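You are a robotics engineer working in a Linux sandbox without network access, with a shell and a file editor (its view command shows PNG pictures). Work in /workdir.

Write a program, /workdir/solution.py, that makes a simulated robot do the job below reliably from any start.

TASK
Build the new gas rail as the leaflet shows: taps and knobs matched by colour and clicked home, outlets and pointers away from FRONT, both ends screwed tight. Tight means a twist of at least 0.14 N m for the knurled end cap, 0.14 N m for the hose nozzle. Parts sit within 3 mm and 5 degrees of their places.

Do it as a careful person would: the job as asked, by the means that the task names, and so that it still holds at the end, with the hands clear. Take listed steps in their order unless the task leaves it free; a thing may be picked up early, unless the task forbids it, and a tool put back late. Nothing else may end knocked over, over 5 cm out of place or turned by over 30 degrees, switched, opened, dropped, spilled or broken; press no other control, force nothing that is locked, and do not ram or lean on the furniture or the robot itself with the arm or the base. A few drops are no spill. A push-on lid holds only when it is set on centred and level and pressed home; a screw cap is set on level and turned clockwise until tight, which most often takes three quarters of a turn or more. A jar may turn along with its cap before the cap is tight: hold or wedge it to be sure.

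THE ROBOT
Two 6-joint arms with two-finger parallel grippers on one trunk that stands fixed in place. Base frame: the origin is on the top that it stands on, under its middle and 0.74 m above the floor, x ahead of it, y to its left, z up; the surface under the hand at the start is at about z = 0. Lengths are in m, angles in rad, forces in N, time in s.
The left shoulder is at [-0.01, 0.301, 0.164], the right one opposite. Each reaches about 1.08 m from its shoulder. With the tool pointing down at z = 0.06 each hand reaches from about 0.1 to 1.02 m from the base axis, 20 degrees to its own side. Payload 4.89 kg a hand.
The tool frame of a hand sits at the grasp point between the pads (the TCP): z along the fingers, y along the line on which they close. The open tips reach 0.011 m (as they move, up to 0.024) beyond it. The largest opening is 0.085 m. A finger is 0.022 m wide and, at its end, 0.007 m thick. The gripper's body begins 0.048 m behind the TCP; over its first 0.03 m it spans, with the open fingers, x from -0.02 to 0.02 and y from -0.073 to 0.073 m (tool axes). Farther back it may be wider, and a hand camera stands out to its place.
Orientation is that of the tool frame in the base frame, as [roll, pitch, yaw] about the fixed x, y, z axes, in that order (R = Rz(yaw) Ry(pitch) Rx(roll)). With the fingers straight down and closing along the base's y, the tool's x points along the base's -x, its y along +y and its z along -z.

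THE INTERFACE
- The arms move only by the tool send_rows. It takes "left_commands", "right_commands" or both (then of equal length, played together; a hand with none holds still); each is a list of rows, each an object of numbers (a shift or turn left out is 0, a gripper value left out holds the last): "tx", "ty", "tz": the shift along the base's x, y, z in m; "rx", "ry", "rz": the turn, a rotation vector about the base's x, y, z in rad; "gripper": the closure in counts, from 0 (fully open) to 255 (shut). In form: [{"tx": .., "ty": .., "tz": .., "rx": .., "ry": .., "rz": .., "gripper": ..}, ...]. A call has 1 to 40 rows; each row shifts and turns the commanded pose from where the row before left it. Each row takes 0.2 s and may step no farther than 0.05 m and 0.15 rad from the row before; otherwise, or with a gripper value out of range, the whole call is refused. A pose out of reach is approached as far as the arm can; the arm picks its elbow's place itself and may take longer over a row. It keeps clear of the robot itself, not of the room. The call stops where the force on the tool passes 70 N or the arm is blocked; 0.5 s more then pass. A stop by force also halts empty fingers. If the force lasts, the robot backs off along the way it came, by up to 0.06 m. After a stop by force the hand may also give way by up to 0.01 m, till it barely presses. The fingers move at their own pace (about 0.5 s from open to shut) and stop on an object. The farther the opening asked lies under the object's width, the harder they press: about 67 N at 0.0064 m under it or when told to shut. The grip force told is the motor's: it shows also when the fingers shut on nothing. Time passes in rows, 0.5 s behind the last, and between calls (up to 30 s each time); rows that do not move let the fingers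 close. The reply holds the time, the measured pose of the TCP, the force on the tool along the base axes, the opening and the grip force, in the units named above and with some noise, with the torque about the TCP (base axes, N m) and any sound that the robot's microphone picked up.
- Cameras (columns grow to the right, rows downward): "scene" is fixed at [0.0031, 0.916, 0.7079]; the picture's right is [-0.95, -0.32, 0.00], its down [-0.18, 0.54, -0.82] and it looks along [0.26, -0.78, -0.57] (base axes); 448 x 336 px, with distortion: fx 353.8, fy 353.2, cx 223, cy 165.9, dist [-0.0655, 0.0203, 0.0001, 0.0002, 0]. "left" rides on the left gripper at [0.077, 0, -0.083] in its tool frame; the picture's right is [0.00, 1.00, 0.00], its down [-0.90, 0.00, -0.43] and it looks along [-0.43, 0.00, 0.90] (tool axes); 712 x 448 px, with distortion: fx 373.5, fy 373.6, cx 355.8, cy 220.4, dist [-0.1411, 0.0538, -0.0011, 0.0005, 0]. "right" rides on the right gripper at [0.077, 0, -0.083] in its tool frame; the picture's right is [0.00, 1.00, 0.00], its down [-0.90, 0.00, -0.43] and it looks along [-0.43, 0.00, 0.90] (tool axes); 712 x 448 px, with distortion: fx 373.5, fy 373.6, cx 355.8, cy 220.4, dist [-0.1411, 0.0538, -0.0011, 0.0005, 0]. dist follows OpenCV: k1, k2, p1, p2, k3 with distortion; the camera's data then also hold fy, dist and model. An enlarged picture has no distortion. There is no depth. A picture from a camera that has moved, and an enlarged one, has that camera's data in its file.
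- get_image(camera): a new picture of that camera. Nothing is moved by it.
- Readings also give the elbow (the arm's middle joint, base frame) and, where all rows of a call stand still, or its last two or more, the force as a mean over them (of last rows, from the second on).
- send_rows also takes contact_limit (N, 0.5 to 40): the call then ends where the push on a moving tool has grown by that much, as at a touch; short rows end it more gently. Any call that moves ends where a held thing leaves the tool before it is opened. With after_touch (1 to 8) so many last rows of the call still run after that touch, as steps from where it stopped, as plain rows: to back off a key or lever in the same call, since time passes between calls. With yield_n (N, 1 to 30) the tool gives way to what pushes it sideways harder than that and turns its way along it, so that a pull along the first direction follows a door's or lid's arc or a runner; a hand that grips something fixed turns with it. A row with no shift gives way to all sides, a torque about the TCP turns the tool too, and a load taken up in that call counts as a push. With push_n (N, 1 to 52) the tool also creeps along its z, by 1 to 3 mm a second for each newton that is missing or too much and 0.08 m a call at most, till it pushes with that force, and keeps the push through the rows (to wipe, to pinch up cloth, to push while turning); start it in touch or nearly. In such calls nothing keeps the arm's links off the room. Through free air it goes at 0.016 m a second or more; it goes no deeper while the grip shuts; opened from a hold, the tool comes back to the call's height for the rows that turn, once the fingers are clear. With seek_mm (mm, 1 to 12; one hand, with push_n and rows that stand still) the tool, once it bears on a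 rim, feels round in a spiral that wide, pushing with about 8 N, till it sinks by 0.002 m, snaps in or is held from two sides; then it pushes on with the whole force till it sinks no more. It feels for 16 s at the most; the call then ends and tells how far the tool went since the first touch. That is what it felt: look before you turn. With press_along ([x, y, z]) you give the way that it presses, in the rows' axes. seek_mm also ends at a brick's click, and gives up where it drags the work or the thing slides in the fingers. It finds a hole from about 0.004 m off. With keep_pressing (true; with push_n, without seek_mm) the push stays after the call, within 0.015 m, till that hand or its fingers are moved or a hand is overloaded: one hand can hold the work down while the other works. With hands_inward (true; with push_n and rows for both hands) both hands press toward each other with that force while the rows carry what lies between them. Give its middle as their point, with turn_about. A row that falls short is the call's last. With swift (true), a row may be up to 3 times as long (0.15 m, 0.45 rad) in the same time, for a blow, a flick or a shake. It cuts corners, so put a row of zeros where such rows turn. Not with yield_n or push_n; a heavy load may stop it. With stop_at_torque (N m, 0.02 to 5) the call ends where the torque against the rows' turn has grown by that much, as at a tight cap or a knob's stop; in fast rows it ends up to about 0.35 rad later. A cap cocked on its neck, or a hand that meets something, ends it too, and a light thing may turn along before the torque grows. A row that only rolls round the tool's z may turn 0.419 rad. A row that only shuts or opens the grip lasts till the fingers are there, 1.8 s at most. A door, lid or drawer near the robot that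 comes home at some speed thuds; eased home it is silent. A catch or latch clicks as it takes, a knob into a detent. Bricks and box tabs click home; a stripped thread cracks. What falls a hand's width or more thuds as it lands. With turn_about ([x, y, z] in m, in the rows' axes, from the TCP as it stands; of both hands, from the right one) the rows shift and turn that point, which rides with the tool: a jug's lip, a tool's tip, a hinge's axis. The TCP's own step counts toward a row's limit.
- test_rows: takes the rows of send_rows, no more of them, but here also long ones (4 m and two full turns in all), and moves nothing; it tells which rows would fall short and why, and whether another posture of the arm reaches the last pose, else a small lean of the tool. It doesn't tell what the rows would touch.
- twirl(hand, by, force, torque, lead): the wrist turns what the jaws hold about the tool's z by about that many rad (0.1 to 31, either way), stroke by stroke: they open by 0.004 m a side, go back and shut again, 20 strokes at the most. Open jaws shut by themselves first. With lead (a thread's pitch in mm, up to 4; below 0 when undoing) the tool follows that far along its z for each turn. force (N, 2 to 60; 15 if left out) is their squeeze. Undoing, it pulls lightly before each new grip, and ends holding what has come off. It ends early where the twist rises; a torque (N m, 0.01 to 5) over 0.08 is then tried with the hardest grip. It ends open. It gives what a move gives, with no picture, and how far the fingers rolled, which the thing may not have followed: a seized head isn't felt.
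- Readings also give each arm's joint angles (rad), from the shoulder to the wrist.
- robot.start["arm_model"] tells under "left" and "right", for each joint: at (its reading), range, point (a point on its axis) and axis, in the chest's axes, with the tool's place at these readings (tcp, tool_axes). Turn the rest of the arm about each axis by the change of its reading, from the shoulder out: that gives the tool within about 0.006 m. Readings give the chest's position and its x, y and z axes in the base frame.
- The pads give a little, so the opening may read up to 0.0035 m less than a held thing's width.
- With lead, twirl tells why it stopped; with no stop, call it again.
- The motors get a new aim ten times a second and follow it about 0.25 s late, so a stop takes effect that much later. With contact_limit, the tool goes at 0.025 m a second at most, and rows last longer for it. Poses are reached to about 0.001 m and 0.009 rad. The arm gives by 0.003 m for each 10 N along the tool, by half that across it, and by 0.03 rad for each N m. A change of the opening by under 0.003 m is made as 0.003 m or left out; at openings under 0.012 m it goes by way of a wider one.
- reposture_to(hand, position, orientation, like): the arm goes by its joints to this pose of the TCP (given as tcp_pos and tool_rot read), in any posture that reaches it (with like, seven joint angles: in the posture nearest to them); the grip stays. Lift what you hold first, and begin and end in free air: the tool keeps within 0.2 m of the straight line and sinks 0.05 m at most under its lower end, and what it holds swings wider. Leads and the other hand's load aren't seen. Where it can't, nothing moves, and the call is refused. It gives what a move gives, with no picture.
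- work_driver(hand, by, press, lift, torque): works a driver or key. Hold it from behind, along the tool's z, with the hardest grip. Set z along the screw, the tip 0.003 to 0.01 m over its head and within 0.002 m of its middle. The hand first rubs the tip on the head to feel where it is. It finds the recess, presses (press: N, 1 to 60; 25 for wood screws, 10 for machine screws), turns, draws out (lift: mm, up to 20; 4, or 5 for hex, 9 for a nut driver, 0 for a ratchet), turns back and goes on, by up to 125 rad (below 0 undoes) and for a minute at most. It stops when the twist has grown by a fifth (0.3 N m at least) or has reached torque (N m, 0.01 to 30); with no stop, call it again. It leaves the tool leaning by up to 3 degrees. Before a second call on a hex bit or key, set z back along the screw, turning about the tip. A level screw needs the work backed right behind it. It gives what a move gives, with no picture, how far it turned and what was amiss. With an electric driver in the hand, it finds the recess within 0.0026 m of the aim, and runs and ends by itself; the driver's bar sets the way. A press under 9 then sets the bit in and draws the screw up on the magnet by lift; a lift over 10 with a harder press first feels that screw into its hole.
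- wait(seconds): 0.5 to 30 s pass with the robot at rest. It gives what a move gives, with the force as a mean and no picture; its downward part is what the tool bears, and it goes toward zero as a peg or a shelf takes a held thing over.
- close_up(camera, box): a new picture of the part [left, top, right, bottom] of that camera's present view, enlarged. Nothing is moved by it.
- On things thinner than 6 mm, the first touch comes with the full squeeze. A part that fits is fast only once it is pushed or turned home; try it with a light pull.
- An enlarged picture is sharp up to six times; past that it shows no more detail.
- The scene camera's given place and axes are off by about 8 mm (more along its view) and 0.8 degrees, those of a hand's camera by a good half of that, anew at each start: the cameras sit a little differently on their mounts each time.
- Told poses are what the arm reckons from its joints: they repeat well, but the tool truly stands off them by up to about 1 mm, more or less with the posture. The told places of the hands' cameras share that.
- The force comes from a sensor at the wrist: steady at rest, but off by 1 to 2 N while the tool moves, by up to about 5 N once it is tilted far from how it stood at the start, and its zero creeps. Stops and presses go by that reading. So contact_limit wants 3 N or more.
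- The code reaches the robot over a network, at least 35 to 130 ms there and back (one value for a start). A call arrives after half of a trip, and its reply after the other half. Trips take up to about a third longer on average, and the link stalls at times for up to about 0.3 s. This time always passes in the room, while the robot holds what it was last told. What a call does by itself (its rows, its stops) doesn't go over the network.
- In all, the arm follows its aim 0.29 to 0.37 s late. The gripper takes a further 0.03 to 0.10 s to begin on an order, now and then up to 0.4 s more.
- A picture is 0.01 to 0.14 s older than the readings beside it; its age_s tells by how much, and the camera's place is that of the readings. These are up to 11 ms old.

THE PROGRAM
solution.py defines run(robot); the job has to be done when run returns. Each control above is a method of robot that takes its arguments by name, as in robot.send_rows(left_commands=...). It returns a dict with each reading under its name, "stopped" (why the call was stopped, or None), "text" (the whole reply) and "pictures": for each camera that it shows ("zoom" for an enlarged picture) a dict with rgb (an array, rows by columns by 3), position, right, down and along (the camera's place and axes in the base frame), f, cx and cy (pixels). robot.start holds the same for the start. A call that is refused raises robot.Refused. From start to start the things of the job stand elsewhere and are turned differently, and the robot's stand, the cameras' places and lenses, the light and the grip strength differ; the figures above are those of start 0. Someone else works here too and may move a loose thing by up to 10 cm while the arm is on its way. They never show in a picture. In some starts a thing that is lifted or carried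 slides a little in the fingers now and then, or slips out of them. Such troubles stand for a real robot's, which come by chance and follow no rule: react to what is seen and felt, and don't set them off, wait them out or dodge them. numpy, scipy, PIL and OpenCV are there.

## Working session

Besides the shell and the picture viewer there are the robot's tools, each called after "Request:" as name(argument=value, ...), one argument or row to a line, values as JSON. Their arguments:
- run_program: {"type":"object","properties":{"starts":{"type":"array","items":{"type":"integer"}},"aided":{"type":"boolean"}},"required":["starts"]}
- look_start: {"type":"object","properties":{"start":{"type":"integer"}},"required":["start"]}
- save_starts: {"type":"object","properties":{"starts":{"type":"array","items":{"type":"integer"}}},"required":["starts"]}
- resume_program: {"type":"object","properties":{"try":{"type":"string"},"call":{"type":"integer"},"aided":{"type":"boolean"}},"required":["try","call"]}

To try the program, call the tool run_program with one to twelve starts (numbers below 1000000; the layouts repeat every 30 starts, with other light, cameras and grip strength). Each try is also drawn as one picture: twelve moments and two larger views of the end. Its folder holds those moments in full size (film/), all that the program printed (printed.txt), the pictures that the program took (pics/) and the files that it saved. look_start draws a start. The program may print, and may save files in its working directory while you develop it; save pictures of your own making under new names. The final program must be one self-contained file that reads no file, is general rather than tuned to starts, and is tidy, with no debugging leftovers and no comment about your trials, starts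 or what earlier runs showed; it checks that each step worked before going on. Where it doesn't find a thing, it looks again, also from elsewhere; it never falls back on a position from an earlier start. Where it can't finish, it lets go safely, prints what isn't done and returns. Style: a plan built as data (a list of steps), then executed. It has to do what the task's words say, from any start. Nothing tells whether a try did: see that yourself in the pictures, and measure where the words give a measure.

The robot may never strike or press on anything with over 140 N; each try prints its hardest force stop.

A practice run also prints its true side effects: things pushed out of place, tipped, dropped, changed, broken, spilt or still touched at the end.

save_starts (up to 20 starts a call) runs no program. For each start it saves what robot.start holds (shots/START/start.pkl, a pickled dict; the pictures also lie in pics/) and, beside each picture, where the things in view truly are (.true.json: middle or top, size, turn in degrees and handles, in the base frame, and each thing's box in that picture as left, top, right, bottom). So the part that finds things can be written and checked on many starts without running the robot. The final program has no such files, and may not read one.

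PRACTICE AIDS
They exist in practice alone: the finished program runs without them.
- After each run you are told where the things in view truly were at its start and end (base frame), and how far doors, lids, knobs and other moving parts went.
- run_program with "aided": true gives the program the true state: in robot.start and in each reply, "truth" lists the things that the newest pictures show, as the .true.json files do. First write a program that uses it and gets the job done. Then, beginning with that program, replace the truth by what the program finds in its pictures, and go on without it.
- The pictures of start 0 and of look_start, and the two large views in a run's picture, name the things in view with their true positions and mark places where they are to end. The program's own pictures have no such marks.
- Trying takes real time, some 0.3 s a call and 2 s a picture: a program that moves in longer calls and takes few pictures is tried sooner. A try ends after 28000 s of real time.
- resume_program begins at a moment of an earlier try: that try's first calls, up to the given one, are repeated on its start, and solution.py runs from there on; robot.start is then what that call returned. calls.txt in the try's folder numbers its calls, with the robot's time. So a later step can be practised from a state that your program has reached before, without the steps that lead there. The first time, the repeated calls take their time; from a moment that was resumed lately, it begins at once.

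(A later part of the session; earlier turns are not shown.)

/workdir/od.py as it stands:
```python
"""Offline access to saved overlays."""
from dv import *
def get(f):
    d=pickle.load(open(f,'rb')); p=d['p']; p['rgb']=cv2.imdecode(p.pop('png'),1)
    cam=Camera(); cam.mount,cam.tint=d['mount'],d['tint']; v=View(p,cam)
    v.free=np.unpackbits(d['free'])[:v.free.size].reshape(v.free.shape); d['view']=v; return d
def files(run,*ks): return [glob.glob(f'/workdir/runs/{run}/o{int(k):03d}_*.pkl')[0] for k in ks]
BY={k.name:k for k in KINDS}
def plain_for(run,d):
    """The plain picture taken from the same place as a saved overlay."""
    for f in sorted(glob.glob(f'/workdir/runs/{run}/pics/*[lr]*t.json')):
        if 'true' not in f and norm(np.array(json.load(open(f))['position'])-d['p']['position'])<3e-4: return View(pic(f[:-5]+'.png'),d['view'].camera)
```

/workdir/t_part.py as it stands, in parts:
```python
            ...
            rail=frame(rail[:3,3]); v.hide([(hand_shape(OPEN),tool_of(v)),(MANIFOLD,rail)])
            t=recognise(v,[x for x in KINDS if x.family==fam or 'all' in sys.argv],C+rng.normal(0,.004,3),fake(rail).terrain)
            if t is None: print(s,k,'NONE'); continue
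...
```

```bash
cd /workdir && sed -i 's/fake(rail).terrain)/fake(rail).terrain,[x for x in KINDS if x.family==fam][0])/' t_part.py && time python t_id.py cap 016_start19
```

```text
016_start19/o008 was end cap 0.26 now end cap 0.21 tilt 45 JUNK 1.7s blue 0.62
016_start19/o015 was end cap 0.19 now end cap 0.17 tilt 135 JUNK 1.9s blue 0.67
016_start19/o016 was end cap 0.22 now end cap 0.16 tilt 134 JUNK 1.6s blue 0.18
016_start19/o017 was blue knob 0.23 now blue knob 0.25 tilt 0 small contro 0 [-5.7  1.5  5. ] 1.9s blue 0.00
016_start19/o021 was end cap 0.26 now blue knob 0.23 tilt 0 JUNK 1.6s blue 0.77
016_start19/o025 was end cap 0.22 now end cap 0.17 tilt 44 JUNK 1.8s blue 0.65
016_start19/o028 was white tap 0.13 now end cap 0.20 tilt 44 JUNK 1.9s blue 0.00
016_start19/o032 was end cap 0.15 now end cap 0.20 tilt 45 JUNK 1.3s blue 0.51
016_start19/o033 was end cap 0.16 now end cap 0.23 tilt 45 JUNK 1.3s blue 0.58
016_start19/o038 was end cap 0.35 now end cap 0.32 tilt 83 knurled end  87 [-1.5 -2.6 -1. ] 1.8s blue 0.01
016_start19/o047 was end cap 0.17 now end cap 0.31 tilt 88 knurled end  87 [-1.2 -1.9 -0.4] 1.5s blue 0.02
016_start19/o048 was end cap 0.16 now end cap 0.19 tilt 45 JUNK 1.2s blue 0.61
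016_start19/o049 was end cap 0.17 now end cap 0.19 tilt 45 JUNK 1.6s blue 0.60
016_start19/o050 was end cap 0.40 now end cap 0.39 tilt 88 knurled end  87 [-0.4 -2.2 -0.4] 1.8s blue 0.01
016_start19/o053 was end cap 0.10 now end cap 0.16 tilt 17 JUNK 1.5s blue 0.00
016_start19/o058 was end cap 0.18 now end cap 0.31 tilt 85 knurled end  87 [-1.  -1.4 -0.7] 1.5s blue 0.03
016_start19/o059 was end cap 0.16 now end cap 0.19 tilt 45 JUNK 1.2s blue 0.60
016_start19/o061 was end cap 0.41 now end cap 0.40 tilt 88 knurled end  87 [-0.3 -2.  -0.4] 1.9s blue 0.01
016_start19/o070 was end cap 0.14 now end cap 0.32 tilt 85 knurled end  87 [-1.3 -1.7 -0.8] 1.6s blue 0.03
016_start19/o071 was end cap 0.16 now end cap 0.20 tilt 46 JUNK 1.3s blue 0.58
016_start19/o073 was end cap 0.25 now end cap 0.41 tilt 88 knurled end  87 [-0.6 -2.1 -0.4] 1.8s blue 0.01
016_start19/o077 was end cap 0.10 now end cap 0.17 tilt 49 JUNK 1.6s blue 0.00
016_start19/o095 was end cap 0.10 now end cap 0.15 tilt 45 JUNK 2.2s blue 0.20
real	2m0.932s
user	2m0.550s
sys	0m0.340s
```

Request:
run_program(
  starts=[3,7,10,13,15,17,19,21,25,26,9,20],
  aided=true,
)

```text
start 3: the program ran to its end; ended at 638 s after 493 calls; force stops 0; side effects: none; picture: runs/017_start3/film.png
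truly, at the start (base frame, m): ignition switch middle [0.474, 0.095, 0.018], turned -32.0 degrees; ignition switch middle [0.348, -0.221, 0.018], turned -32.0 degrees; ignition switch middle [0.227, -0.228, 0.018], turned -5.0 degrees; small gas tap middle [0.442, 0.288, 0.047], turned 0.0 degrees; small control knob middle [0.442, -0.29, 0.025], turned -70.0 degrees; medium gas tap middle [0.362, 0.288, 0.047], turned 0.0 degrees; medium control knob middle [0.359, -0.282, 0.025], turned 48.0 degrees; large gas tap middle [0.282, 0.288, 0.047], turned 0.0 degrees; large control knob middle [0.282, -0.29, 0.025], turned -80.0 degrees; knurled end cap middle [0.402, 0.326, 0.023], turned -91.0 degrees; hose nozzle middle [0.441, 0.033, 0.026], turned 95.0 degrees; gas rail leaflet middle [0.641, 0.265, 0.133], turned -90.0 degrees; new gas manifold middle [0.372, 0.03, 0.051], turned -90.0 degrees; wok hob leaflet middle [0.641, -0.205, 0.133], turned -90.0 degrees; orange t-shirt middle [0.368, -0.478, 0.036], its own corners (two of the hem, then the upper outer ends) [[0.372, -0.557, 0.005], [0.364, -0.485, 0.005], [0.466, -0.429, 0.005], [0.291, -0.533, 0.005]], the middle of its top edge [0.391, -0.394, 0.009], 21% lying open; gas rail work board middle [0.372, 0.03, 0.014], turned -90.0 degrees
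truly, at the end (base frame, m): ignition switch middle [0.371, 0.105, 0.114], turned -47.0 degrees; ignition switch middle [0.372, -0.045, 0.114], turned -38.0 degrees; ignition switch middle [0.372, 0.03, 0.114], turned 26.0 degrees; small gas tap middle [0.379, 0.105, 0.103], turned -90.0 degrees; small control knob middle [0.371, 0.105, 0.135], turned -90.0 degrees; medium gas tap middle [0.379, 0.03, 0.103], turned -90.0 degrees; medium control knob middle [0.371, 0.03, 0.135], turned -90.0 degrees; large gas tap middle [0.38, -0.045, 0.103], turned -90.0 degrees; large control knob middle [0.372, -0.045, 0.135], turned -90.0 degrees; knurled end cap middle [0.371, 0.17, 0.085], turned -117.0 degrees; hose nozzle middle [0.372, -0.11, 0.099], turned -116.0 degrees
638 The gas rail is built.

start 7: the program ran to its end; ended at 854 s after 645 calls; force stops 0; side effects: none; picture: runs/017_start7/film.png
truly, at the start (base frame, m): ignition switch middle [0.414, -0.081, 0.018], turned -108.0 degrees; ignition switch middle [0.334, -0.186, 0.018], turned -5.0 degrees; small gas tap middle [0.392, 0.288, 0.047], turned 0.0 degrees; small control knob middle [0.372, -0.286, 0.025], turned -157.0 degrees; medium gas tap middle [0.312, 0.288, 0.047], turned 0.0 degrees; medium control knob middle [0.312, -0.29, 0.025], turned -125.0 degrees; large gas tap middle [0.232, 0.288, 0.047], turned 0.0 degrees; large control knob middle [0.232, -0.29, 0.025], turned -80.0 degrees; knurled end cap middle [0.304, 0.392, 0.023], turned 9.0 degrees; hose nozzle middle [0.383, 0.338, 0.026], turned 95.0 degrees; gas rail leaflet middle [0.596, 0.26, 0.133], turned -89.0 degrees; wok hob leaflet middle [0.591, -0.205, 0.133], turned -90.0 degrees; new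 gas manifold middle [0.322, 0.03, 0.051], turned -90.0 degrees; orange t-shirt middle [0.318, -0.478, 0.036], its own corners (two of the hem, then the upper outer ends) [[0.322, -0.557, 0.005], [0.314, -0.485, 0.005], [0.416, -0.429, 0.005], [0.241, -0.533, 0.005]], the middle of its top edge [0.341, -0.394, 0.009], 21% lying open; washing basket middle [0.327, -0.481, 0.04], turned 0.0 degrees; gas rail work board middle [0.322, 0.03, 0.014], turned -90.0 degrees
truly, at the end (base frame, m): ignition switch middle [0.322, 0.03, 0.114], turned -100.0 degrees; ignition switch middle [0.322, 0.105, 0.114], turned 24.0 degrees; ignition switch middle [0.323, -0.045, 0.114], turned 70.0 degrees; small gas tap middle [0.33, 0.105, 0.103], turned -89.0 degrees; small control knob middle [0.322, 0.105, 0.135], turned -90.0 degrees; medium gas tap middle [0.33, 0.03, 0.103], turned -89.0 degrees; medium control knob middle [0.322, 0.03, 0.135], turned -90.0 degrees; large gas tap middle [0.331, -0.045, 0.103], turned -90.0 degrees; large control knob middle [0.323, -0.045, 0.135], turned -90.0 degrees; knurled end cap middle [0.322, 0.17, 0.085], turned 8.0 degrees; hose nozzle middle [0.323, -0.11, 0.099], turned -142.0 degrees
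614 Setback: the fingers did not close on the blue knob
854 The gas rail is built.

start 10: the program ran to its end; ended at 693 s after 504 calls; force stops 0; side effects: none; picture: runs/017_start10/film.png
truly, at the start (base frame, m): ignition switch middle [0.436, 0.061, 0.018], turned -116.0 degrees; ignition switch middle [0.293, -0.123, 0.018], turned -110.0 degrees; ignition switch middle [0.194, -0.087, 0.018], turned -114.0 degrees; small gas tap middle [0.392, 0.338, 0.047], turned 0.0 degrees; small control knob middle [0.392, -0.24, 0.025], turned -70.0 degrees; medium gas tap middle [0.312, 0.338, 0.047], turned 0.0 degrees; medium control knob middle [0.312, -0.24, 0.025], turned -125.0 degrees; large gas tap middle [0.232, 0.338, 0.047], turned 0.0 degrees; large control knob middle [0.232, -0.24, 0.025], turned -80.0 degrees; knurled end cap middle [0.326, 0.475, 0.023], turned -92.0 degrees; hose nozzle middle [0.347, 0.392, 0.026], turned -154.0 degrees; gas rail leaflet middle [0.597, 0.285, 0.133], turned -92.0 degrees; wok hob leaflet middle [0.591, -0.155, 0.133], turned -90.0 degrees; new gas manifold middle [0.322, 0.08, 0.051], turned -90.0 degrees; gas rail work board middle [0.322, 0.08, 0.014], turned -90.0 degrees; orange t-shirt middle [0.318, -0.428, 0.036], its own corners (two of the hem, then the upper outer ends) [[0.322, -0.507, 0.005], [0.314, -0.435, 0.005], [0.416, -0.379, 0.005], [0.241, -0.483, 0.005]], the middle of its top edge [0.341, -0.344, 0.009], 21% lying open
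truly, at the end (base frame, m): ignition switch middle [0.322, 0.155, 0.114], turned -126.0 degrees; ignition switch middle [0.323, 0.079, 0.114], turned -114.0 degrees; small gas tap middle [0.33, 0.154, 0.103], turned -90.0 degrees; small control knob middle [0.322, 0.154, 0.135], turned -90.0 degrees; medium gas tap middle [0.33, 0.079, 0.103], turned -90.0 degrees; medium control knob middle [0.322, 0.079, 0.135], turned -90.0 degrees; large gas tap middle [0.33, 0.004, 0.103], turned -90.0 degrees; large control knob middle [0.322, 0.004, 0.135], turned -90.0 degrees; knurled end cap middle [0.322, 0.219, 0.085], turned -87.0 degrees; hose nozzle middle [0.322, -0.061, 0.099], turned -46.0 degrees
693 The gas rail is built.

start 13: the program ran to its end; ended at 804 s after 414 calls; force stops 0; side effects: none; picture: runs/017_start13/film.png
truly, at the start (base frame, m): ignition switch middle [0.439, 0.131, 0.018], turned 147.0 degrees; ignition switch middle [0.273, -0.071, 0.018], turned 159.0 degrees; small gas tap middle [0.392, 0.388, 0.047], turned 0.0 degrees; small control knob middle [0.402, -0.21, 0.025], turned 141.0 degrees; medium gas tap middle [0.312, 0.388, 0.047], turned 0.0 degrees; medium control knob middle [0.312, -0.19, 0.025], turned -125.0 degrees; large gas tap middle [0.232, 0.388, 0.047], turned 0.0 degrees; large control knob middle [0.232, -0.19, 0.025], turned -80.0 degrees; knurled end cap middle [0.277, 0.44, 0.023], turned 43.0 degrees; hose nozzle middle [0.351, 0.566, 0.014], turned 113.0 degrees; gas rail leaflet middle [0.602, 0.381, 0.133], turned -90.0 degrees; wok hob leaflet middle [0.591, -0.105, 0.133], turned -90.0 degrees; orange t-shirt middle [0.318, -0.378, 0.036], its own corners (two of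 the hem, then the upper outer ends) [[0.322, -0.457, 0.005], [0.314, -0.385, 0.005], [0.416, -0.329, 0.005], [0.241, -0.433, 0.005]], the middle of its top edge [0.341, -0.294, 0.009], 21% lying open; washing basket middle [0.327, -0.381, 0.04], turned 0.0 degrees; new gas manifold middle [0.322, 0.13, 0.051], turned -90.0 degrees; gas rail work board middle [0.322, 0.13, 0.014], turned -90.0 degrees
truly, at the end (base frame, m): ignition switch middle [0.439, 0.131, 0.018], turned 147.0 degrees; ignition switch middle [0.273, -0.071, 0.018], turned 159.0 degrees; ignition switch middle [0.137, -0.163, 0.006], turned -130.0 degrees; small gas tap middle [0.353, 0.199, 0.033], turned -65.0 degrees; small control knob middle [0.402, -0.21, 0.025], turned 141.0 degrees; medium gas tap middle [0.312, 0.388, 0.047], turned 0.0 degrees; medium control knob middle [0.312, -0.19, 0.025], turned -125.0 degrees; large gas tap middle [0.232, 0.388, 0.047], turned 0.0 degrees; large control knob middle [0.232, -0.19, 0.025], turned -80.0 degrees; knurled end cap middle [0.322, 0.27, 0.085], turned 45.0 degrees; hose nozzle middle [0.322, -0.01, 0.099], turned 136.0 degrees; gas rail leaflet middle [0.602, 0.381, 0.133], turned -90.0 degrees; new gas manifold middle [0.322, 0.13, 0.051], turned -90.0 degrees; gas rail work board middle [0.322, 0.13, 0.014], turned -90.0 degrees; checked tea towel middle [0.355, 0.67, 0.021], its own corners [[0.211, 0.67, 0.001], [0.367, 0.606, 0.001], [0.453, 0.734, 0.001], [0.318, 0.713, 0.004]], 22% lying open
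364 Setback: the blue tap does not click home
385 Setback: the blue tap is not on its seat
647 Setback: no blue tap is to be seen
ABORT

start 15: the program ran to its end; ended at 657 s after 503 calls; force stops 0; side effects: none; picture: runs/017_start15/film.png
truly, at the start (base frame, m): ignition switch middle [0.488, -0.148, 0.018], turned 147.0 degrees; ignition switch middle [0.294, -0.21, 0.018], turned 69.0 degrees; ignition switch middle [0.221, -0.285, 0.018], turned -20.0 degrees; small gas tap middle [0.442, 0.288, 0.047], turned 0.0 degrees; small control knob middle [0.442, -0.29, 0.025], turned -70.0 degrees; medium gas tap middle [0.362, 0.288, 0.047], turned 0.0 degrees; medium control knob middle [0.357, -0.27, 0.025], turned 148.0 degrees; large gas tap middle [0.282, 0.288, 0.047], turned 0.0 degrees; large control knob middle [0.282, -0.29, 0.025], turned -80.0 degrees; knurled end cap middle [0.469, 0.398, 0.023], turned -30.0 degrees; hose nozzle middle [0.502, 0.047, 0.026], turned 74.0 degrees; new gas manifold middle [0.372, 0.03, 0.051], turned -90.0 degrees; orange t-shirt middle [0.368, -0.478, 0.036], its own corners (two of the hem, then the upper outer ends) [[0.372, -0.557, 0.005], [0.364, -0.485, 0.005], [0.466, -0.429, 0.005], [0.291, -0.533, 0.005]], the middle of its top edge [0.391, -0.394, 0.009], 21% lying open; gas rail work board middle [0.372, 0.03, 0.014], turned -90.0 degrees; washing basket middle [0.377, -0.481, 0.04], turned 0.0 degrees; wok hob leaflet middle [0.641, -0.205, 0.133], turned -90.0 degrees
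truly, at the end (base frame, m): ignition switch middle [0.372, 0.105, 0.114], turned 147.0 degrees; ignition switch middle [0.372, 0.03, 0.114], turned 99.0 degrees; small gas tap middle [0.38, 0.105, 0.103], turned -90.0 degrees; small control knob middle [0.372, 0.105, 0.135], turned -90.0 degrees; medium gas tap middle [0.38, 0.03, 0.103], turned -90.0 degrees; medium control knob middle [0.372, 0.03, 0.135], turned -90.0 degrees; large gas tap middle [0.38, -0.045, 0.103], turned -90.0 degrees; large control knob middle [0.372, -0.045, 0.135], turned -90.0 degrees; knurled end cap middle [0.372, 0.17, 0.085], turned -56.0 degrees; hose nozzle middle [0.372, -0.11, 0.099], turned -119.0 degrees
657 The gas rail is built.

start 17: the program ran to its end; ended at 734 s after 631 calls; force stops 0; side effects: none; picture: runs/017_start17/film.png
truly, at the start (base frame, m): ignition switch middle [0.465, 0.173, 0.018], turned 4.0 degrees; ignition switch middle [0.242, -0.032, 0.018], turned 38.0 degrees; ignition switch middle [0.16, -0.219, 0.006], turned 132.0 degrees; small gas tap middle [0.442, 0.388, 0.047], turned 0.0 degrees; small control knob middle [0.442, -0.19, 0.025], turned -70.0 degrees; medium gas tap middle [0.362, 0.388, 0.047], turned 0.0 degrees; medium control knob middle [0.348, -0.185, 0.025], turned 7.0 degrees; large control knob middle [0.282, -0.19, 0.025], turned -80.0 degrees; knurled end cap middle [0.418, 0.332, 0.023], turned 156.0 degrees; hose nozzle middle [0.474, 0.303, 0.026], turned -88.0 degrees; gas rail leaflet middle [0.648, 0.374, 0.133], turned -89.0 degrees; wok hob leaflet middle [0.641, -0.105, 0.133], turned -90.0 degrees; orange t-shirt middle [0.368, -0.378, 0.036], its own corners (two of the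 hem, then the upper outer ends) [[0.372, -0.457, 0.005], [0.364, -0.385, 0.005], [0.466, -0.329, 0.005], [0.291, -0.433, 0.005]], the middle of its top edge [0.391, -0.294, 0.009], 21% lying open; washing basket middle [0.377, -0.381, 0.04], turned 0.0 degrees; new gas manifold middle [0.372, 0.13, 0.051], turned -90.0 degrees; gas rail work board middle [0.372, 0.13, 0.014], turned -90.0 degrees
truly, at the end (base frame, m): ignition switch middle [0.372, 0.055, 0.114], turned 6.0 degrees; ignition switch middle [0.372, 0.205, 0.114], turned 37.0 degrees; ignition switch middle [0.372, 0.131, 0.114], turned 118.0 degrees; small gas tap middle [0.38, 0.205, 0.103], turned -90.0 degrees; small control knob middle [0.372, 0.205, 0.135], turned -90.0 degrees; medium gas tap middle [0.38, 0.13, 0.103], turned -90.0 degrees; medium control knob middle [0.372, 0.13, 0.135], turned -90.0 degrees; large gas tap middle [0.38, 0.055, 0.103], turned -90.0 degrees; large control knob middle [0.372, 0.055, 0.135], turned -90.0 degrees; knurled end cap middle [0.372, 0.27, 0.085], turned 160.0 degrees; hose nozzle middle [0.372, -0.01, 0.099], turned 56.0 degrees
734 The gas rail is built.

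start 19: the program ran to its end; ended at 647 s after 491 calls; force stops 0; side effects: none; picture: runs/017_start19/film.png
truly, at the start (base frame, m): ignition switch middle [0.404, 0.007, 0.018], turned 135.0 degrees; ignition switch middle [0.227, -0.028, 0.018], turned -45.0 degrees; ignition switch middle [0.205, -0.132, 0.018], turned 118.0 degrees; small gas tap middle [0.392, 0.388, 0.047], turned 0.0 degrees; small control knob middle [0.392, -0.19, 0.025], turned -70.0 degrees; medium gas tap middle [0.312, 0.388, 0.047], turned 0.0 degrees; medium control knob middle [0.312, -0.19, 0.025], turned -125.0 degrees; large gas tap middle [0.232, 0.388, 0.047], turned 0.0 degrees; large control knob middle [0.232, -0.19, 0.025], turned -80.0 degrees; knurled end cap middle [0.382, 0.558, 0.013], turned 6.0 degrees; hose nozzle middle [0.437, 0.305, 0.026], turned 121.0 degrees; orange t-shirt middle [0.318, -0.378, 0.036], its own corners (two of the hem, then the upper outer ends) [[0.322, -0.457, 0.005], [0.314, -0.385, 0.005], [0.416, -0.329, 0.005], [0.241, -0.433, 0.005]], the middle of its top edge [0.341, -0.294, 0.009], 21% lying open; wok hob leaflet middle [0.591, -0.105, 0.133], turned -90.0 degrees; washing basket middle [0.327, -0.381, 0.04], turned 0.0 degrees; gas rail leaflet middle [0.6, 0.358, 0.133], turned -91.0 degrees; new gas manifold middle [0.322, 0.13, 0.051], turned -90.0 degrees
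truly, at the end (base frame, m): ignition switch middle [0.322, 0.055, 0.114], turned 150.0 degrees; ignition switch middle [0.322, 0.13, 0.114], turned -34.0 degrees; ignition switch middle [0.322, 0.205, 0.114], turned 135.0 degrees; small gas tap middle [0.33, 0.205, 0.103], turned -90.0 degrees; small control knob middle [0.322, 0.205, 0.135], turned -90.0 degrees; medium gas tap middle [0.33, 0.13, 0.103], turned -90.0 degrees; medium control knob middle [0.322, 0.13, 0.135], turned -90.0 degrees; large gas tap middle [0.33, 0.055, 0.103], turned -90.0 degrees; large control knob middle [0.322, 0.055, 0.135], turned -90.0 degrees; knurled end cap middle [0.322, 0.27, 0.085], turned -33.0 degrees; hose nozzle middle [0.322, -0.01, 0.099], turned -111.0 degrees
647 The gas rail is built.

start 21: the program ran to its end; ended at 706 s after 632 calls; force stops 0; side effects: none; picture: runs/017_start21/film.png
truly, at the start (base frame, m): ignition switch middle [0.415, -0.046, 0.018], turned -50.0 degrees; ignition switch middle [0.229, -0.218, 0.018], turned 11.0 degrees; ignition switch middle [0.177, -0.32, 0.018], turned 96.0 degrees; small gas tap middle [0.392, 0.188, 0.047], turned 0.0 degrees; small control knob middle [0.404, -0.385, 0.025], turned -98.0 degrees; medium gas tap middle [0.312, 0.188, 0.047], turned 0.0 degrees; medium control knob middle [0.312, -0.39, 0.025], turned -125.0 degrees; large gas tap middle [0.232, 0.188, 0.047], turned 0.0 degrees; large control knob middle [0.232, -0.39, 0.025], turned -80.0 degrees; knurled end cap middle [0.221, 0.312, 0.023], turned -107.0 degrees; hose nozzle middle [0.442, 0.216, 0.026], turned -33.0 degrees; gas rail leaflet middle [0.591, 0.165, 0.133], turned -90.0 degrees; orange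 t-shirt middle [0.318, -0.578, 0.036], its own corners (two of the hem, then the upper outer ends) [[0.323, -0.657, 0.005], [0.314, -0.585, 0.005], [0.416, -0.529, 0.005], [0.241, -0.633, 0.005]], the middle of its top edge [0.341, -0.494, 0.009], 21% lying open; new gas manifold middle [0.322, -0.07, 0.051], turned -90.0 degrees; washing basket middle [0.327, -0.581, 0.04], turned 0.0 degrees; wok hob leaflet middle [0.591, -0.305, 0.133], turned -90.0 degrees
truly, at the end (base frame, m): ignition switch middle [0.323, -0.07, 0.114], turned -103.0 degrees; ignition switch middle [0.323, 0.005, 0.114], turned 71.0 degrees; small gas tap middle [0.331, 0.005, 0.103], turned -90.0 degrees; small control knob middle [0.323, 0.005, 0.135], turned -90.0 degrees; medium gas tap middle [0.331, -0.07, 0.103], turned -90.0 degrees; medium control knob middle [0.323, -0.07, 0.135], turned -91.0 degrees; large gas tap middle [0.331, -0.145, 0.103], turned -90.0 degrees; large control knob middle [0.323, -0.145, 0.135], turned -90.0 degrees; knurled end cap middle [0.323, 0.07, 0.085], turned -135.0 degrees; hose nozzle middle [0.322, -0.21, 0.099], turned 78.0 degrees
706 The gas rail is built.

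start 25: the program ran to its end; ended at 637 s after 500 calls; force stops 0; side effects: none; picture: runs/017_start25/film.png
truly, at the start (base frame, m): ignition switch middle [0.499, -0.292, 0.018], turned 4.0 degrees; ignition switch middle [0.362, -0.2, 0.018], turned -90.0 degrees; ignition switch middle [0.241, -0.158, 0.018], turned -112.0 degrees; small gas tap middle [0.442, 0.288, 0.047], turned 0.0 degrees; small control knob middle [0.45, -0.277, 0.025], turned -101.0 degrees; medium gas tap middle [0.362, 0.288, 0.047], turned 0.0 degrees; medium control knob middle [0.362, -0.29, 0.025], turned -125.0 degrees; large gas tap middle [0.282, 0.288, 0.047], turned 0.0 degrees; large control knob middle [0.282, -0.29, 0.025], turned -80.0 degrees; knurled end cap middle [0.465, 0.454, 0.013], turned -3.0 degrees; hose nozzle middle [0.472, 0.191, 0.026], turned -174.0 degrees; orange t-shirt middle [0.368, -0.478, 0.036], its own corners (two of the hem, then the upper outer ends) [[0.372, -0.557, 0.005], [0.364, -0.485, 0.005], [0.466, -0.429, 0.005], [0.291, -0.533, 0.005]], the middle of its top edge [0.391, -0.394, 0.009], 21% lying open; washing basket middle [0.377, -0.481, 0.04], turned 0.0 degrees; wok hob leaflet middle [0.641, -0.205, 0.133], turned -90.0 degrees; new gas manifold middle [0.372, 0.03, 0.051], turned -90.0 degrees; gas rail work board middle [0.372, 0.03, 0.014], turned -90.0 degrees
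truly, at the end (base frame, m): ignition switch middle [0.372, 0.03, 0.114], turned 19.0 degrees; ignition switch middle [0.372, 0.105, 0.114], turned -106.0 degrees; ignition switch middle [0.373, -0.044, 0.114], turned -81.0 degrees; small gas tap middle [0.38, 0.105, 0.103], turned -90.0 degrees; small control knob middle [0.372, 0.105, 0.135], turned -90.0 degrees; medium gas tap middle [0.38, 0.03, 0.103], turned -90.0 degrees; medium control knob middle [0.372, 0.03, 0.135], turned -90.0 degrees; large gas tap middle [0.381, -0.045, 0.103], turned -90.0 degrees; large control knob middle [0.373, -0.045, 0.135], turned -90.0 degrees; knurled end cap middle [0.372, 0.17, 0.085], turned -30.0 degrees; hose nozzle middle [0.373, -0.11, 0.099], turned 19.0 degrees
637 The gas rail is built.

start 26: the program ran to its end; ended at 793 s after 571 calls; force stops 0; side effects: none; picture: runs/017_start26/film.png
truly, at the start (base frame, m): ignition switch middle [0.486, -0.267, 0.018], turned -4.0 degrees; ignition switch middle [0.225, -0.222, 0.018], turned 10.0 degrees; small gas tap middle [0.442, 0.188, 0.047], turned 0.0 degrees; small control knob middle [0.442, -0.39, 0.025], turned -70.0 degrees; medium gas tap middle [0.362, 0.188, 0.047], turned 0.0 degrees; medium control knob middle [0.362, -0.39, 0.025], turned -125.0 degrees; large gas tap middle [0.282, 0.188, 0.047], turned 0.0 degrees; large control knob middle [0.282, -0.39, 0.025], turned -80.0 degrees; knurled end cap middle [0.308, 0.312, 0.023], turned 114.0 degrees; hose nozzle middle [0.464, 0.063, 0.026], turned -168.0 degrees; new gas manifold middle [0.372, -0.07, 0.051], turned -90.0 degrees; gas rail work board middle [0.372, -0.07, 0.014], turned -90.0 degrees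; orange t-shirt middle [0.368, -0.578, 0.036], its own corners (two of the hem, then the upper outer ends) [[0.373, -0.657, 0.005], [0.364, -0.585, 0.005], [0.466, -0.529, 0.005], [0.291, -0.633, 0.005]], the middle of its top edge [0.391, -0.494, 0.009], 21% lying open; gas rail leaflet middle [0.644, 0.218, 0.133], turned -90.0 degrees; washing basket middle [0.377, -0.581, 0.04], turned 0.0 degrees; wok hob leaflet middle [0.641, -0.305, 0.133], turned -90.0 degrees
truly, at the end (base frame, m): ignition switch middle [0.372, 0.005, 0.114], turned 26.0 degrees; ignition switch middle [0.372, -0.07, 0.114], turned -5.0 degrees; ignition switch middle [0.161, -0.417, 0.006], turned 177.0 degrees; small gas tap middle [0.38, 0.005, 0.103], turned -90.0 degrees; small control knob middle [0.442, -0.39, 0.025], turned -70.0 degrees; medium gas tap middle [0.38, -0.07, 0.103], turned -90.0 degrees; medium control knob middle [0.362, -0.39, 0.025], turned -125.0 degrees; large gas tap middle [0.38, -0.145, 0.103], turned -90.0 degrees; large control knob middle [0.282, -0.39, 0.025], turned -80.0 degrees; knurled end cap middle [0.372, 0.07, 0.085], turned 105.0 degrees; hose nozzle middle [0.372, -0.21, 0.099], turned 32.0 degrees
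492 Setback: the fingers did not close on the ignition switch
631 Setback: there is no way to take the ignition switch
663 Setback: there is no way to take the ignition switch
695 Setback: there is no way to take the ignition switch
724 Setback: there is no way to take the ignition switch
753 Setback: there is no way to take the ignition switch
783 Setback: there is no way to take the ignition switch
792 Not done: set a switch on the white tap; click on the blue knob; click on the green knob; click on the white knob

start 9: the program ran to its end; ended at 1140 s after 755 calls; force stops 0; side effects: none; picture: runs/017_start9/film.png
truly, at the start (base frame, m): ignition switch middle [0.455, -0.272, 0.018], turned 15.0 degrees; ignition switch middle [0.249, -0.207, 0.018], turned 67.0 degrees; ignition switch middle [0.14, -0.199, 0.006], turned 85.0 degrees; small gas tap middle [0.392, 0.238, 0.047], turned 0.0 degrees; small control knob middle [0.392, -0.34, 0.025], turned -70.0 degrees; medium gas tap middle [0.312, 0.238, 0.047], turned 0.0 degrees; medium control knob middle [0.312, -0.34, 0.025], turned -125.0 degrees; large gas tap middle [0.232, 0.238, 0.047], turned 0.0 degrees; large control knob middle [0.232, -0.34, 0.025], turned -80.0 degrees; knurled end cap middle [0.45, 0.319, 0.023], turned -112.0 degrees; hose nozzle middle [0.42, 0.075, 0.026], turned 159.0 degrees; new gas manifold middle [0.322, -0.02, 0.051], turned -90.0 degrees; orange t-shirt middle [0.318, -0.528, 0.036], its own corners (two of the hem, then the upper outer ends) [[0.322, -0.607, 0.005], [0.314, -0.535, 0.005], [0.416, -0.479, 0.005], [0.241, -0.583, 0.005]], the middle of its top edge [0.341, -0.444, 0.009], 21% lying open; gas rail work board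 middle [0.322, -0.02, 0.014], turned -90.0 degrees; washing basket middle [0.327, -0.531, 0.04], turned 0.0 degrees; wok hob leaflet middle [0.591, -0.255, 0.133], turned -90.0 degrees
truly, at the end (base frame, m): ignition switch middle [0.322, 0.056, 0.114], turned 42.0 degrees; ignition switch middle [0.322, -0.094, 0.114], turned 80.0 degrees; ignition switch middle [0.322, -0.019, 0.114], turned 55.0 degrees; small gas tap middle [0.33, 0.056, 0.103], turned -89.0 degrees; small control knob middle [0.322, 0.056, 0.135], turned -90.0 degrees; medium gas tap middle [0.33, -0.019, 0.103], turned -90.0 degrees; medium control knob middle [0.322, -0.019, 0.135], turned -90.0 degrees; large gas tap middle [0.33, -0.094, 0.103], turned -90.0 degrees; large control knob middle [0.322, -0.094, 0.135], turned -90.0 degrees; knurled end cap middle [0.322, 0.121, 0.085], turned -142.0 degrees; hose nozzle middle [0.322, -0.159, 0.099], turned 39.0 degrees
382 Setback: the green tap does not click home
468 Setback: the green tap is not on its seat
696 Setback: the green tap is not where it was seen
1140 The gas rail is built.

start 20: the program ran to its end; ended at 873 s after 534 calls; force stops 0; side effects: none; picture: runs/017_start20/film.png
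truly, at the start (base frame, m): ignition switch middle [0.496, -0.06, 0.018], turned 172.0 degrees; ignition switch middle [0.167, -0.133, 0.006], turned -104.0 degrees; ignition switch middle [0.211, -0.221, 0.014], turned 90.0 degrees; small gas tap middle [0.442, 0.288, 0.047], turned 0.0 degrees; small control knob middle [0.435, -0.266, 0.025], turned 30.0 degrees; medium gas tap middle [0.362, 0.288, 0.047], turned 0.0 degrees; medium control knob middle [0.355, -0.275, 0.025], turned 99.0 degrees; large gas tap middle [0.282, 0.288, 0.047], turned 0.0 degrees; large control knob middle [0.263, -0.282, 0.025], turned 76.0 degrees; knurled end cap middle [0.337, 0.416, 0.023], turned 17.0 degrees; hose nozzle middle [0.462, 0.412, 0.026], turned -12.0 degrees; gas rail leaflet middle [0.641, 0.265, 0.133], turned -90.0 degrees; wok hob leaflet middle [0.641, -0.205, 0.133], turned -90.0 degrees; orange t-shirt middle [0.368, -0.478, 0.036], its own corners (two of the hem, then the upper outer ends) [[0.372, -0.557, 0.005], [0.364, -0.485, 0.005], [0.466, -0.429, 0.005], [0.291, -0.533, 0.005]], the middle of its top edge [0.391, -0.394, 0.009], 21% lying open; new gas manifold middle [0.372, 0.03, 0.051], turned -90.0 degrees; washing basket middle [0.377, -0.481, 0.04], turned 0.0 degrees
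truly, at the end (base frame, m): ignition switch middle [0.496, -0.06, 0.018], turned 172.0 degrees; ignition switch middle [0.167, -0.133, 0.006], turned -104.0 degrees; ignition switch middle [0.21, -0.221, 0.014], turned 90.0 degrees; small gas tap middle [0.38, 0.105, 0.103], turned -90.0 degrees; small control knob middle [0.435, -0.266, 0.025], turned 30.0 degrees; medium gas tap middle [0.336, 0.261, 0.049], turned -47.0 degrees; medium control knob middle [0.355, -0.275, 0.025], turned 99.0 degrees; large gas tap middle [0.282, 0.288, 0.047], turned 0.0 degrees; large control knob middle [0.263, -0.282, 0.025], turned 76.0 degrees; knurled end cap middle [0.372, 0.17, 0.085], turned -12.0 degrees; hose nozzle middle [0.372, -0.11, 0.099], turned -8.0 degrees
132 Setback: the hose nozzle is not on its seat
364 Setback: the green tap slipped out of the fingers
399 Setback: the green tap is not where it was seen
565 Setback: the green tap is not seen in the fingers
638 Setback: the green tap is not seen in the fingers
705 Setback: the green tap is not seen in the fingers
774 Setback: the green tap is not seen in the fingers
837 Setback: the green tap is not seen in the fingers
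873 Not done: click in the green tap; click in the white tap; set a switch on the blue tap; set a switch on the green tap; set a switch on the white tap; click on the blue knob; click on the green knob; click on the white knob
```

```bash
cd /workdir && python rep.py 017_start13 017_start9 017_start20 017_start26 017_start7 | cut -c1-190
```

```text
===== 017_start13
   246.8 #169    FIT check_load end cap 0.44 d [-3.9  0.1  4.3] [-0.  -5.4  0. ] o041 | insert end cap
   333.1 #224    FIT check_load blue tap 0.46 d [-3.7  0.3  6.6] [ 0.1  2.  -0. ] o045 | insert blue tap
   364.4 #255  !! Setback: the blue tap does not click home
   384.9 #266    FIT examine blue tap 0.01 d [-0.2 -0.1 -3.7] [-0.8 -0.5  6.2] o048 | regrip blue tap
   384.9 #266  !! Setback: the blue tap is not on its seat
   413.4 #277   FIT examine blue tap 0.01 d [-0.2 -0.1 -3.5] [-0.9 -0.5  6.3] o053 | put_on blue tap
   647.1 #374    ID blue tap 0.24 [354.  202.5  36. ] tilt0 z>86 x>17 7 o115 TRUE small gas ta [-1.  -3.5 -3. ] y-65.0 t141 11.5s
   647.1 #375    ID white tap 0.28 [352.9 200.1  36. ] tilt0 z>132 x>25 4 o116 TRUE small gas ta [ 0.1 -1.1 -3. ] y-65.0 t141 10.9s
   647.1 #376  !! Setback: no blue tap is to be seen
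   703.1 #383    ID blue tap 0.22 [355.3 201.3  42.4] tilt140 z>33 x>-160 4 o121 TRUE small gas ta [-2.3 -2.3 -9.4] y-65.0 t141 9.8s
   727.2 #387   FIT examine blue tap 0.01 d [-0.2 -0.5 -0.6] [ 1.8 -0.7  2.2] o122 | put_on blue tap
   730.7 #396    ID blue tap 0.22 [354.9 201.5  61.1] tilt179 z>-33 x>26 4 o128 TRUE small gas ta [ -1.9  -2.5 -28.1] y-65.0 t141 9.9s
   793.3 #413    ID blue tap 0.22 [309.9 381.1  43.3] tilt16 z>22 x>90 4 o139 TRUE medium gas t [2.1 6.9 3.7] y0.0 t0 9.1s
   793.3 #414  !! ABORT
   793.3 #414  !! cpu 429
   junk [] oracle 0 seek ['161.4 insert hose nozzle', '261.3 insert end cap']
===== 017_start20
   25.9 #24   ID ignition switch 0.31 [ 168.2 -132.9    5.5] tilt0 z>-21 x>1 1 o008 TRUE ignition swi [-1.2 -0.1  0.5] y-104.0 t0 1.0s
   84.5 #68   ID hose nozzle 0.35 [467.7 426.4  25.9] tilt85 z>-114 x>71 4 o030 TRUE hose nozzle [ -5.7 -14.4   0.1] y-12.0 t85 2.4s
   113.3 #90    FIT check_load hose nozzle 0.51 d [-2.2  0.   7.9] [0.  8.2 0. ] o040 | insert hose nozzle
   132.2 #107    FIT examine hose nozzle 0.02 d [-0.3  0.1 -3.7] [-0.1 -0.9  0. ] o041 | regrip hose nozzle
   132.2 #107  !! Setback: the hose nozzle is not on its seat
   142.7 #119   FIT examine hose nozzle 0.03 d [-0.2 -0.1 -3.1] [ 0.4 -0.9 -0.1] o047 | put_on hose nozzle
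   145.6 #123   ID hose nozzle 0.42 [465.1 -52.2  22.5] tilt0 z>-153 x>1 1 o048 TRUE hose nozzle [ 0.9 -0.8 13.5] y20.0 t0 2.2s
   364.0 #278  !! Setback: the green tap slipped out of the fingers
   369.4 #283    ID green tap 0.35 [358.6 238.   49.1] tilt175 z>77 x>-90 4 o060 TRUE medium gas t [ -4.6 -12.  -15.1] y0.0 t107 12.5s
   388.4 #294   FIT examine green tap 0.01 d [-0.2  0.2 -2.4] [-0.2  0.  -6.4] o068 | put_on green tap
   398.8 #299  !! Setback: the green tap is not where it was seen
   416.6 #303    ID green tap 0.30 [353.9 238.5  24. ] tilt0 z>-40 x>-90 4 o070 TRUE medium gas t [  0.1 -12.5  10. ] y0.0 t107 13.0s
   435.5 #313   FIT examine green tap 0.00 d [-0.   0.2 -0.6] [-0.1 -0.3 -5.8] o077 | put_on green tap
   442.4 #317   ID green tap 0.30 [353.4 236.2  27.6] tilt109 z>-89 x>-89 3 o078 TRUE medium gas t [  0.6 -10.2   6.4] y0.0 t107 12.3s
   516.3 #347    FIT check_load green tap 0.61 d [-3.4  0.4  6.9] [0.  5.3 0. ] o081 | set_down
   533.1 #362   ID green tap 0.26 [341.4 264.4  65.1] tilt174 z>30 x>-138 3 o082 TRUE medium gas t [ -4.4  -5.4 -16.1] y-49.0 t90 10.7s
   565.4 #372    FIT check_load green tap 0.05 d [-3.3 -0.   7.8] [ 0.   6.5 -0. ] o083 | set_down
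   565.4 #372  !! Setback: the green tap is not seen in the fingers
   605.9 #393   FIT examine green tap 0.01 d [-0.2  0.2 -2.3] [-0.1 -0.  -6.3] o091 | put_on green tap
   612.4 #398   ID green tap 0.23 [341.7 264.9  40.6] tilt90 z>-138 x>-64 3 o092 TRUE medium gas t [-4.7 -5.9  8.4] y-49.0 t90 11.8s
   638.1 #407    FIT check_load green tap 0.10 d [-4.8  0.2  5.4] [ 0.  -7.8  0. ] o093 | set_down
   638.1 #407  !! Setback: the green tap is not seen in the fingers
   674.7 #427   FIT examine green tap 0.00 d [ 0.   0.2 -0.3] [-0.2 -0.  -6.2] o100 | put_on green tap
   681.6 #432   ID green tap 0.23 [342.1 265.   40.6] tilt90 z>-138 x>-51 3 o101 TRUE medium gas t [-5.1 -6.   8.4] y-49.0 t90 9.9s
   705.3 #441    FIT check_load green tap 0.11 d [-3.9  0.1  4. ] [ 0.  -7.7  0. ] o102 | set_down
   705.3 #441  !! Setback: the green tap is not seen in the fingers
   742.5 #464   FIT examine green tap 0.00 d [-0.   0.2 -1. ] [-0.2 -0.2 -6.2] o112 | put_on green tap
   749.3 #469   ID green tap 0.23 [342.2 265.3  40.6] tilt90 z>-137 x>117 3 o113 TRUE medium gas t [-4.2 -5.3  8.4] y-48.0 t90 10.4s
   773.6 #478    FIT check_load green tap 0.11 d [-4.4  0.1  5.7] [ 0.  -7.9  0. ] o114 | set_down
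   773.6 #478  !! Setback: the green tap is not seen in the fingers
   809.5 #501   FIT examine green tap 0.00 d [0.  0.3 0. ] [-0.1 -0.1 -6.2] o124 | put_on green tap
   814.8 #506   ID green tap 0.23 [341.8 266.3  40.5] tilt90 z>-136 x>-58 3 o125 TRUE medium gas t [-4.8 -6.3  8.5] y-47.0 t90 8.3s
   836.8 #515    FIT check_load green tap 0.10 d [-3.7  0.1  4. ] [ 0.  -7.8  0. ] o126 | set_down
   836.8 #515  !! Setback: the green tap is not seen in the fingers
   872.9 #534  !! Not done: click in the green tap; click in the white tap; set a switch on the blue tap; set a switch on the green tap; set a switch on the white tap; click
   872.9 #534  !! cpu 273
   junk [(0.21, 'blue knob', 'o021')] oracle 0 seek ['166.2 insert hose nozzle', '252.4 insert end cap']
===== 017_start26
   491.5 #362  !! Setback: the fingers did not close on the ignition switch
   496.9 #368   FIT examine ignition switch 0.09 d [ 0.4 -0.  -6.7] [-0.1  0.2 -0.2] o063 | put_on ignition switch
   631.0 #456  !! Setback: there is no way to take the ignition switch
   642.3 #470   FIT examine ignition switch 0.09 d [ 0.   0.4 -4. ] [-0.3 -0.1  0.3] o115 | put_on ignition switch
   663.4 #476  !! Setback: there is no way to take the ignition switch
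   674.7 #491   FIT examine ignition switch 0.08 d [-0.2  0.2 -3.8] [-0.2 -0.2  0. ] o124 | put_on ignition switch
   694.7 #497  !! Setback: there is no way to take the ignition switch
   705.0 #511   FIT examine ignition switch 0.08 d [ 0.1  0.4 -3.6] [-0.2 -0.1  0.1] o132 | put_on ignition switch
   724.0 #517  !! Setback: there is no way to take the ignition switch
   733.9 #532   FIT examine ignition switch 0.08 d [ 0.1  0.4 -3.5] [-0.2 -0.1  0.2] o141 | put_on ignition switch
   752.8 #538  !! Setback: there is no way to take the ignition switch
   763.9 #553   FIT examine ignition switch 0.08 d [-0.   0.4 -4. ] [-0.3 -0.1  0.2] o150 | put_on ignition switch
   782.7 #559  !! Setback: there is no way to take the ignition switch
   792.5 #571  !! Not done: set a switch on the white tap; click on the blue knob; click on the green knob; click on the white knob
   792.5 #571  !! cpu 202
   junk [] oracle 26 seek ['128.3 insert hose nozzle', '393.8 insert white tap']
===== 017_start7
   97.4 #75   ID hose nozzle 0.33 [384.8 322.4  25.3] tilt89 z>88 x>-83 1 o035 TRUE hose nozzle [-1.8 15.6  0.7] y95.0 t90 4.4s
   205.5 #141    RAIL 0.40 [322.6  27.8   0. ] [ 0.3 -0.4  0. ] 0.93 o040 0.2s | insert end cap
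   209.3 #144    RAIL 0.21 [323.9  28.3  -0. ] [ 1.7  0.3 -0. ] -179.37 o041 0.1s | insert end cap
   523.0 #395   ID ignition switch 0.39 [ 162.2 -288.7   11.1] tilt27 z>-180 x>1 1 o062 TRUE ignition swi [-2.2  2.7  1.9] y61.0 t39 2.7s
   547.2 #413   ID ignition switch 0.39 [ 162.1 -288.4   11.2] tilt27 z>-180 x>-0 1 o063 TRUE ignition swi [-2.1  2.4  1.8] y61.0 t39 2.9s
   614.5 #464  !! Setback: the fingers did not close on the blue knob
   620.9 #470   FIT examine blue knob 0.01 d [ 0.1 -0.2  0.9] [0.2 0.1 0.4] o067 | put_on blue knob
   853.5 #645  !! The gas rail is built.
   853.5 #645  !! cpu 171
   junk [(0.21, 'blue knob', 'o068')] oracle 41 seek ['126.2 insert hose nozzle', '307.4 insert blue tap', '357.5 insert green tap', '411.7 insert white tap', '457.2 insert ignition switch',
===== 017_start9
   121.6 #91    RAIL 0.37 [321.8 -19.3   0. ] [-0.  -0.6  0. ] 0.37 o042 0.1s | insert hose nozzle
   125.0 #94    RAIL 0.23 [322.1 -19.    0. ] [-0.4 -0.1  0. ] -179.68 o043 0.1s | insert hose nozzle
   128.5 #97    RAIL 0.39 [321.9 -19.2   0. ] [-0.2 -0.2 -0. ] 0.28 o044 0.1s | insert hose nozzle
   128.5 #98    FIT check_load hose nozzle 0.23 d [4.1 0.1 0. ] [0.  8.3 0. ] o045 | insert hose nozzle
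   220.8 #155    FIT check_load end cap 0.23 d [0.8 0.  0.6] [0.  0.2 0. ] o049 | insert end cap
   305.5 #209    FIT check_load blue tap 0.43 d [ 0.7  0.2 -0.1] [0.1 1.  0. ] o053 | insert blue tap
   350.8 #245    FIT check_load green tap 0.43 d [-4.   0.5  9.3] [0.1 1.  0. ] o056 | insert green tap
   382.2 #275  !! Setback: the green tap does not click home
   388.1 #281    ID green tap 0.27 [415.2 -85.5  29.2] tilt85 z>5 x>93 4 o057 TRUE medium gas t [ 4.8  5.5 -4.2] y-78.0 t90 12.0s
   468.1 #295    FIT examine green tap 0.01 d [-0.1 -0.3 -1.7] [0.2 0.1 8.9] o068 | regrip green tap
   468.1 #295  !! Setback: the green tap is not on its seat
   472.0 #299    ID green tap 0.28 [415.1 -85.7  29.2] tilt86 z>5 x>93 4 o069 TRUE medium gas t [ 4.9  5.7 -4.2] y-78.0 t90 12.0s
   549.4 #312   FIT examine green tap 0.01 d [-0.1 -0.3 -1.9] [ 0. -0.  8.] o079 | put_on green tap
   553.3 #316    ID green tap 0.34 [415.5 -86.2  24.6] tilt90 z>5 x>95 4 o080 TRUE medium gas t [4.5 6.2 0.4] y-78.0 t90 11.7s
   677.6 #361    FIT check_load green tap 0.20 d [-1.9 -0.1  7.9] [-0.   6.2 -0. ] o094 | set_down
   695.8 #375  !! Setback: the green tap is not where it was seen
   722.2 #388   FIT examine green tap 0.01 d [-0.1 -0.2 -2.4] [0.1 0.  7.6] o102 | put_on green tap
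   728.0 #393   ID green tap 0.44 [300.4 184.6  24.8] tilt89 z>-138 x>-48 3 o103 TRUE medium gas t [  1.6 -11.6   0.2] y-23.0 t90 10.5s
   752.9 #402    FIT check_load green tap 0.31 d [-4.5 -0.   5.7] [-0.  -0.9 -0. ] o104 | set_down
   782.1 #425    FIT check_load green tap 0.43 d [-0.9  0.1 -1.2] [ 0.  -1.2 -0. ] o106 | insert green tap
   1140.4 #755  !! The gas rail is built.
   1140.4 #755  !! cpu 334
   junk [(0.23, 'blue knob', 'o021')] oracle 50 seek ['139.1 insert hose nozzle', '314.0 insert blue tap', '794.2 insert green tap', '850.8 insert white tap', '976.7 insert ignition switch',
```

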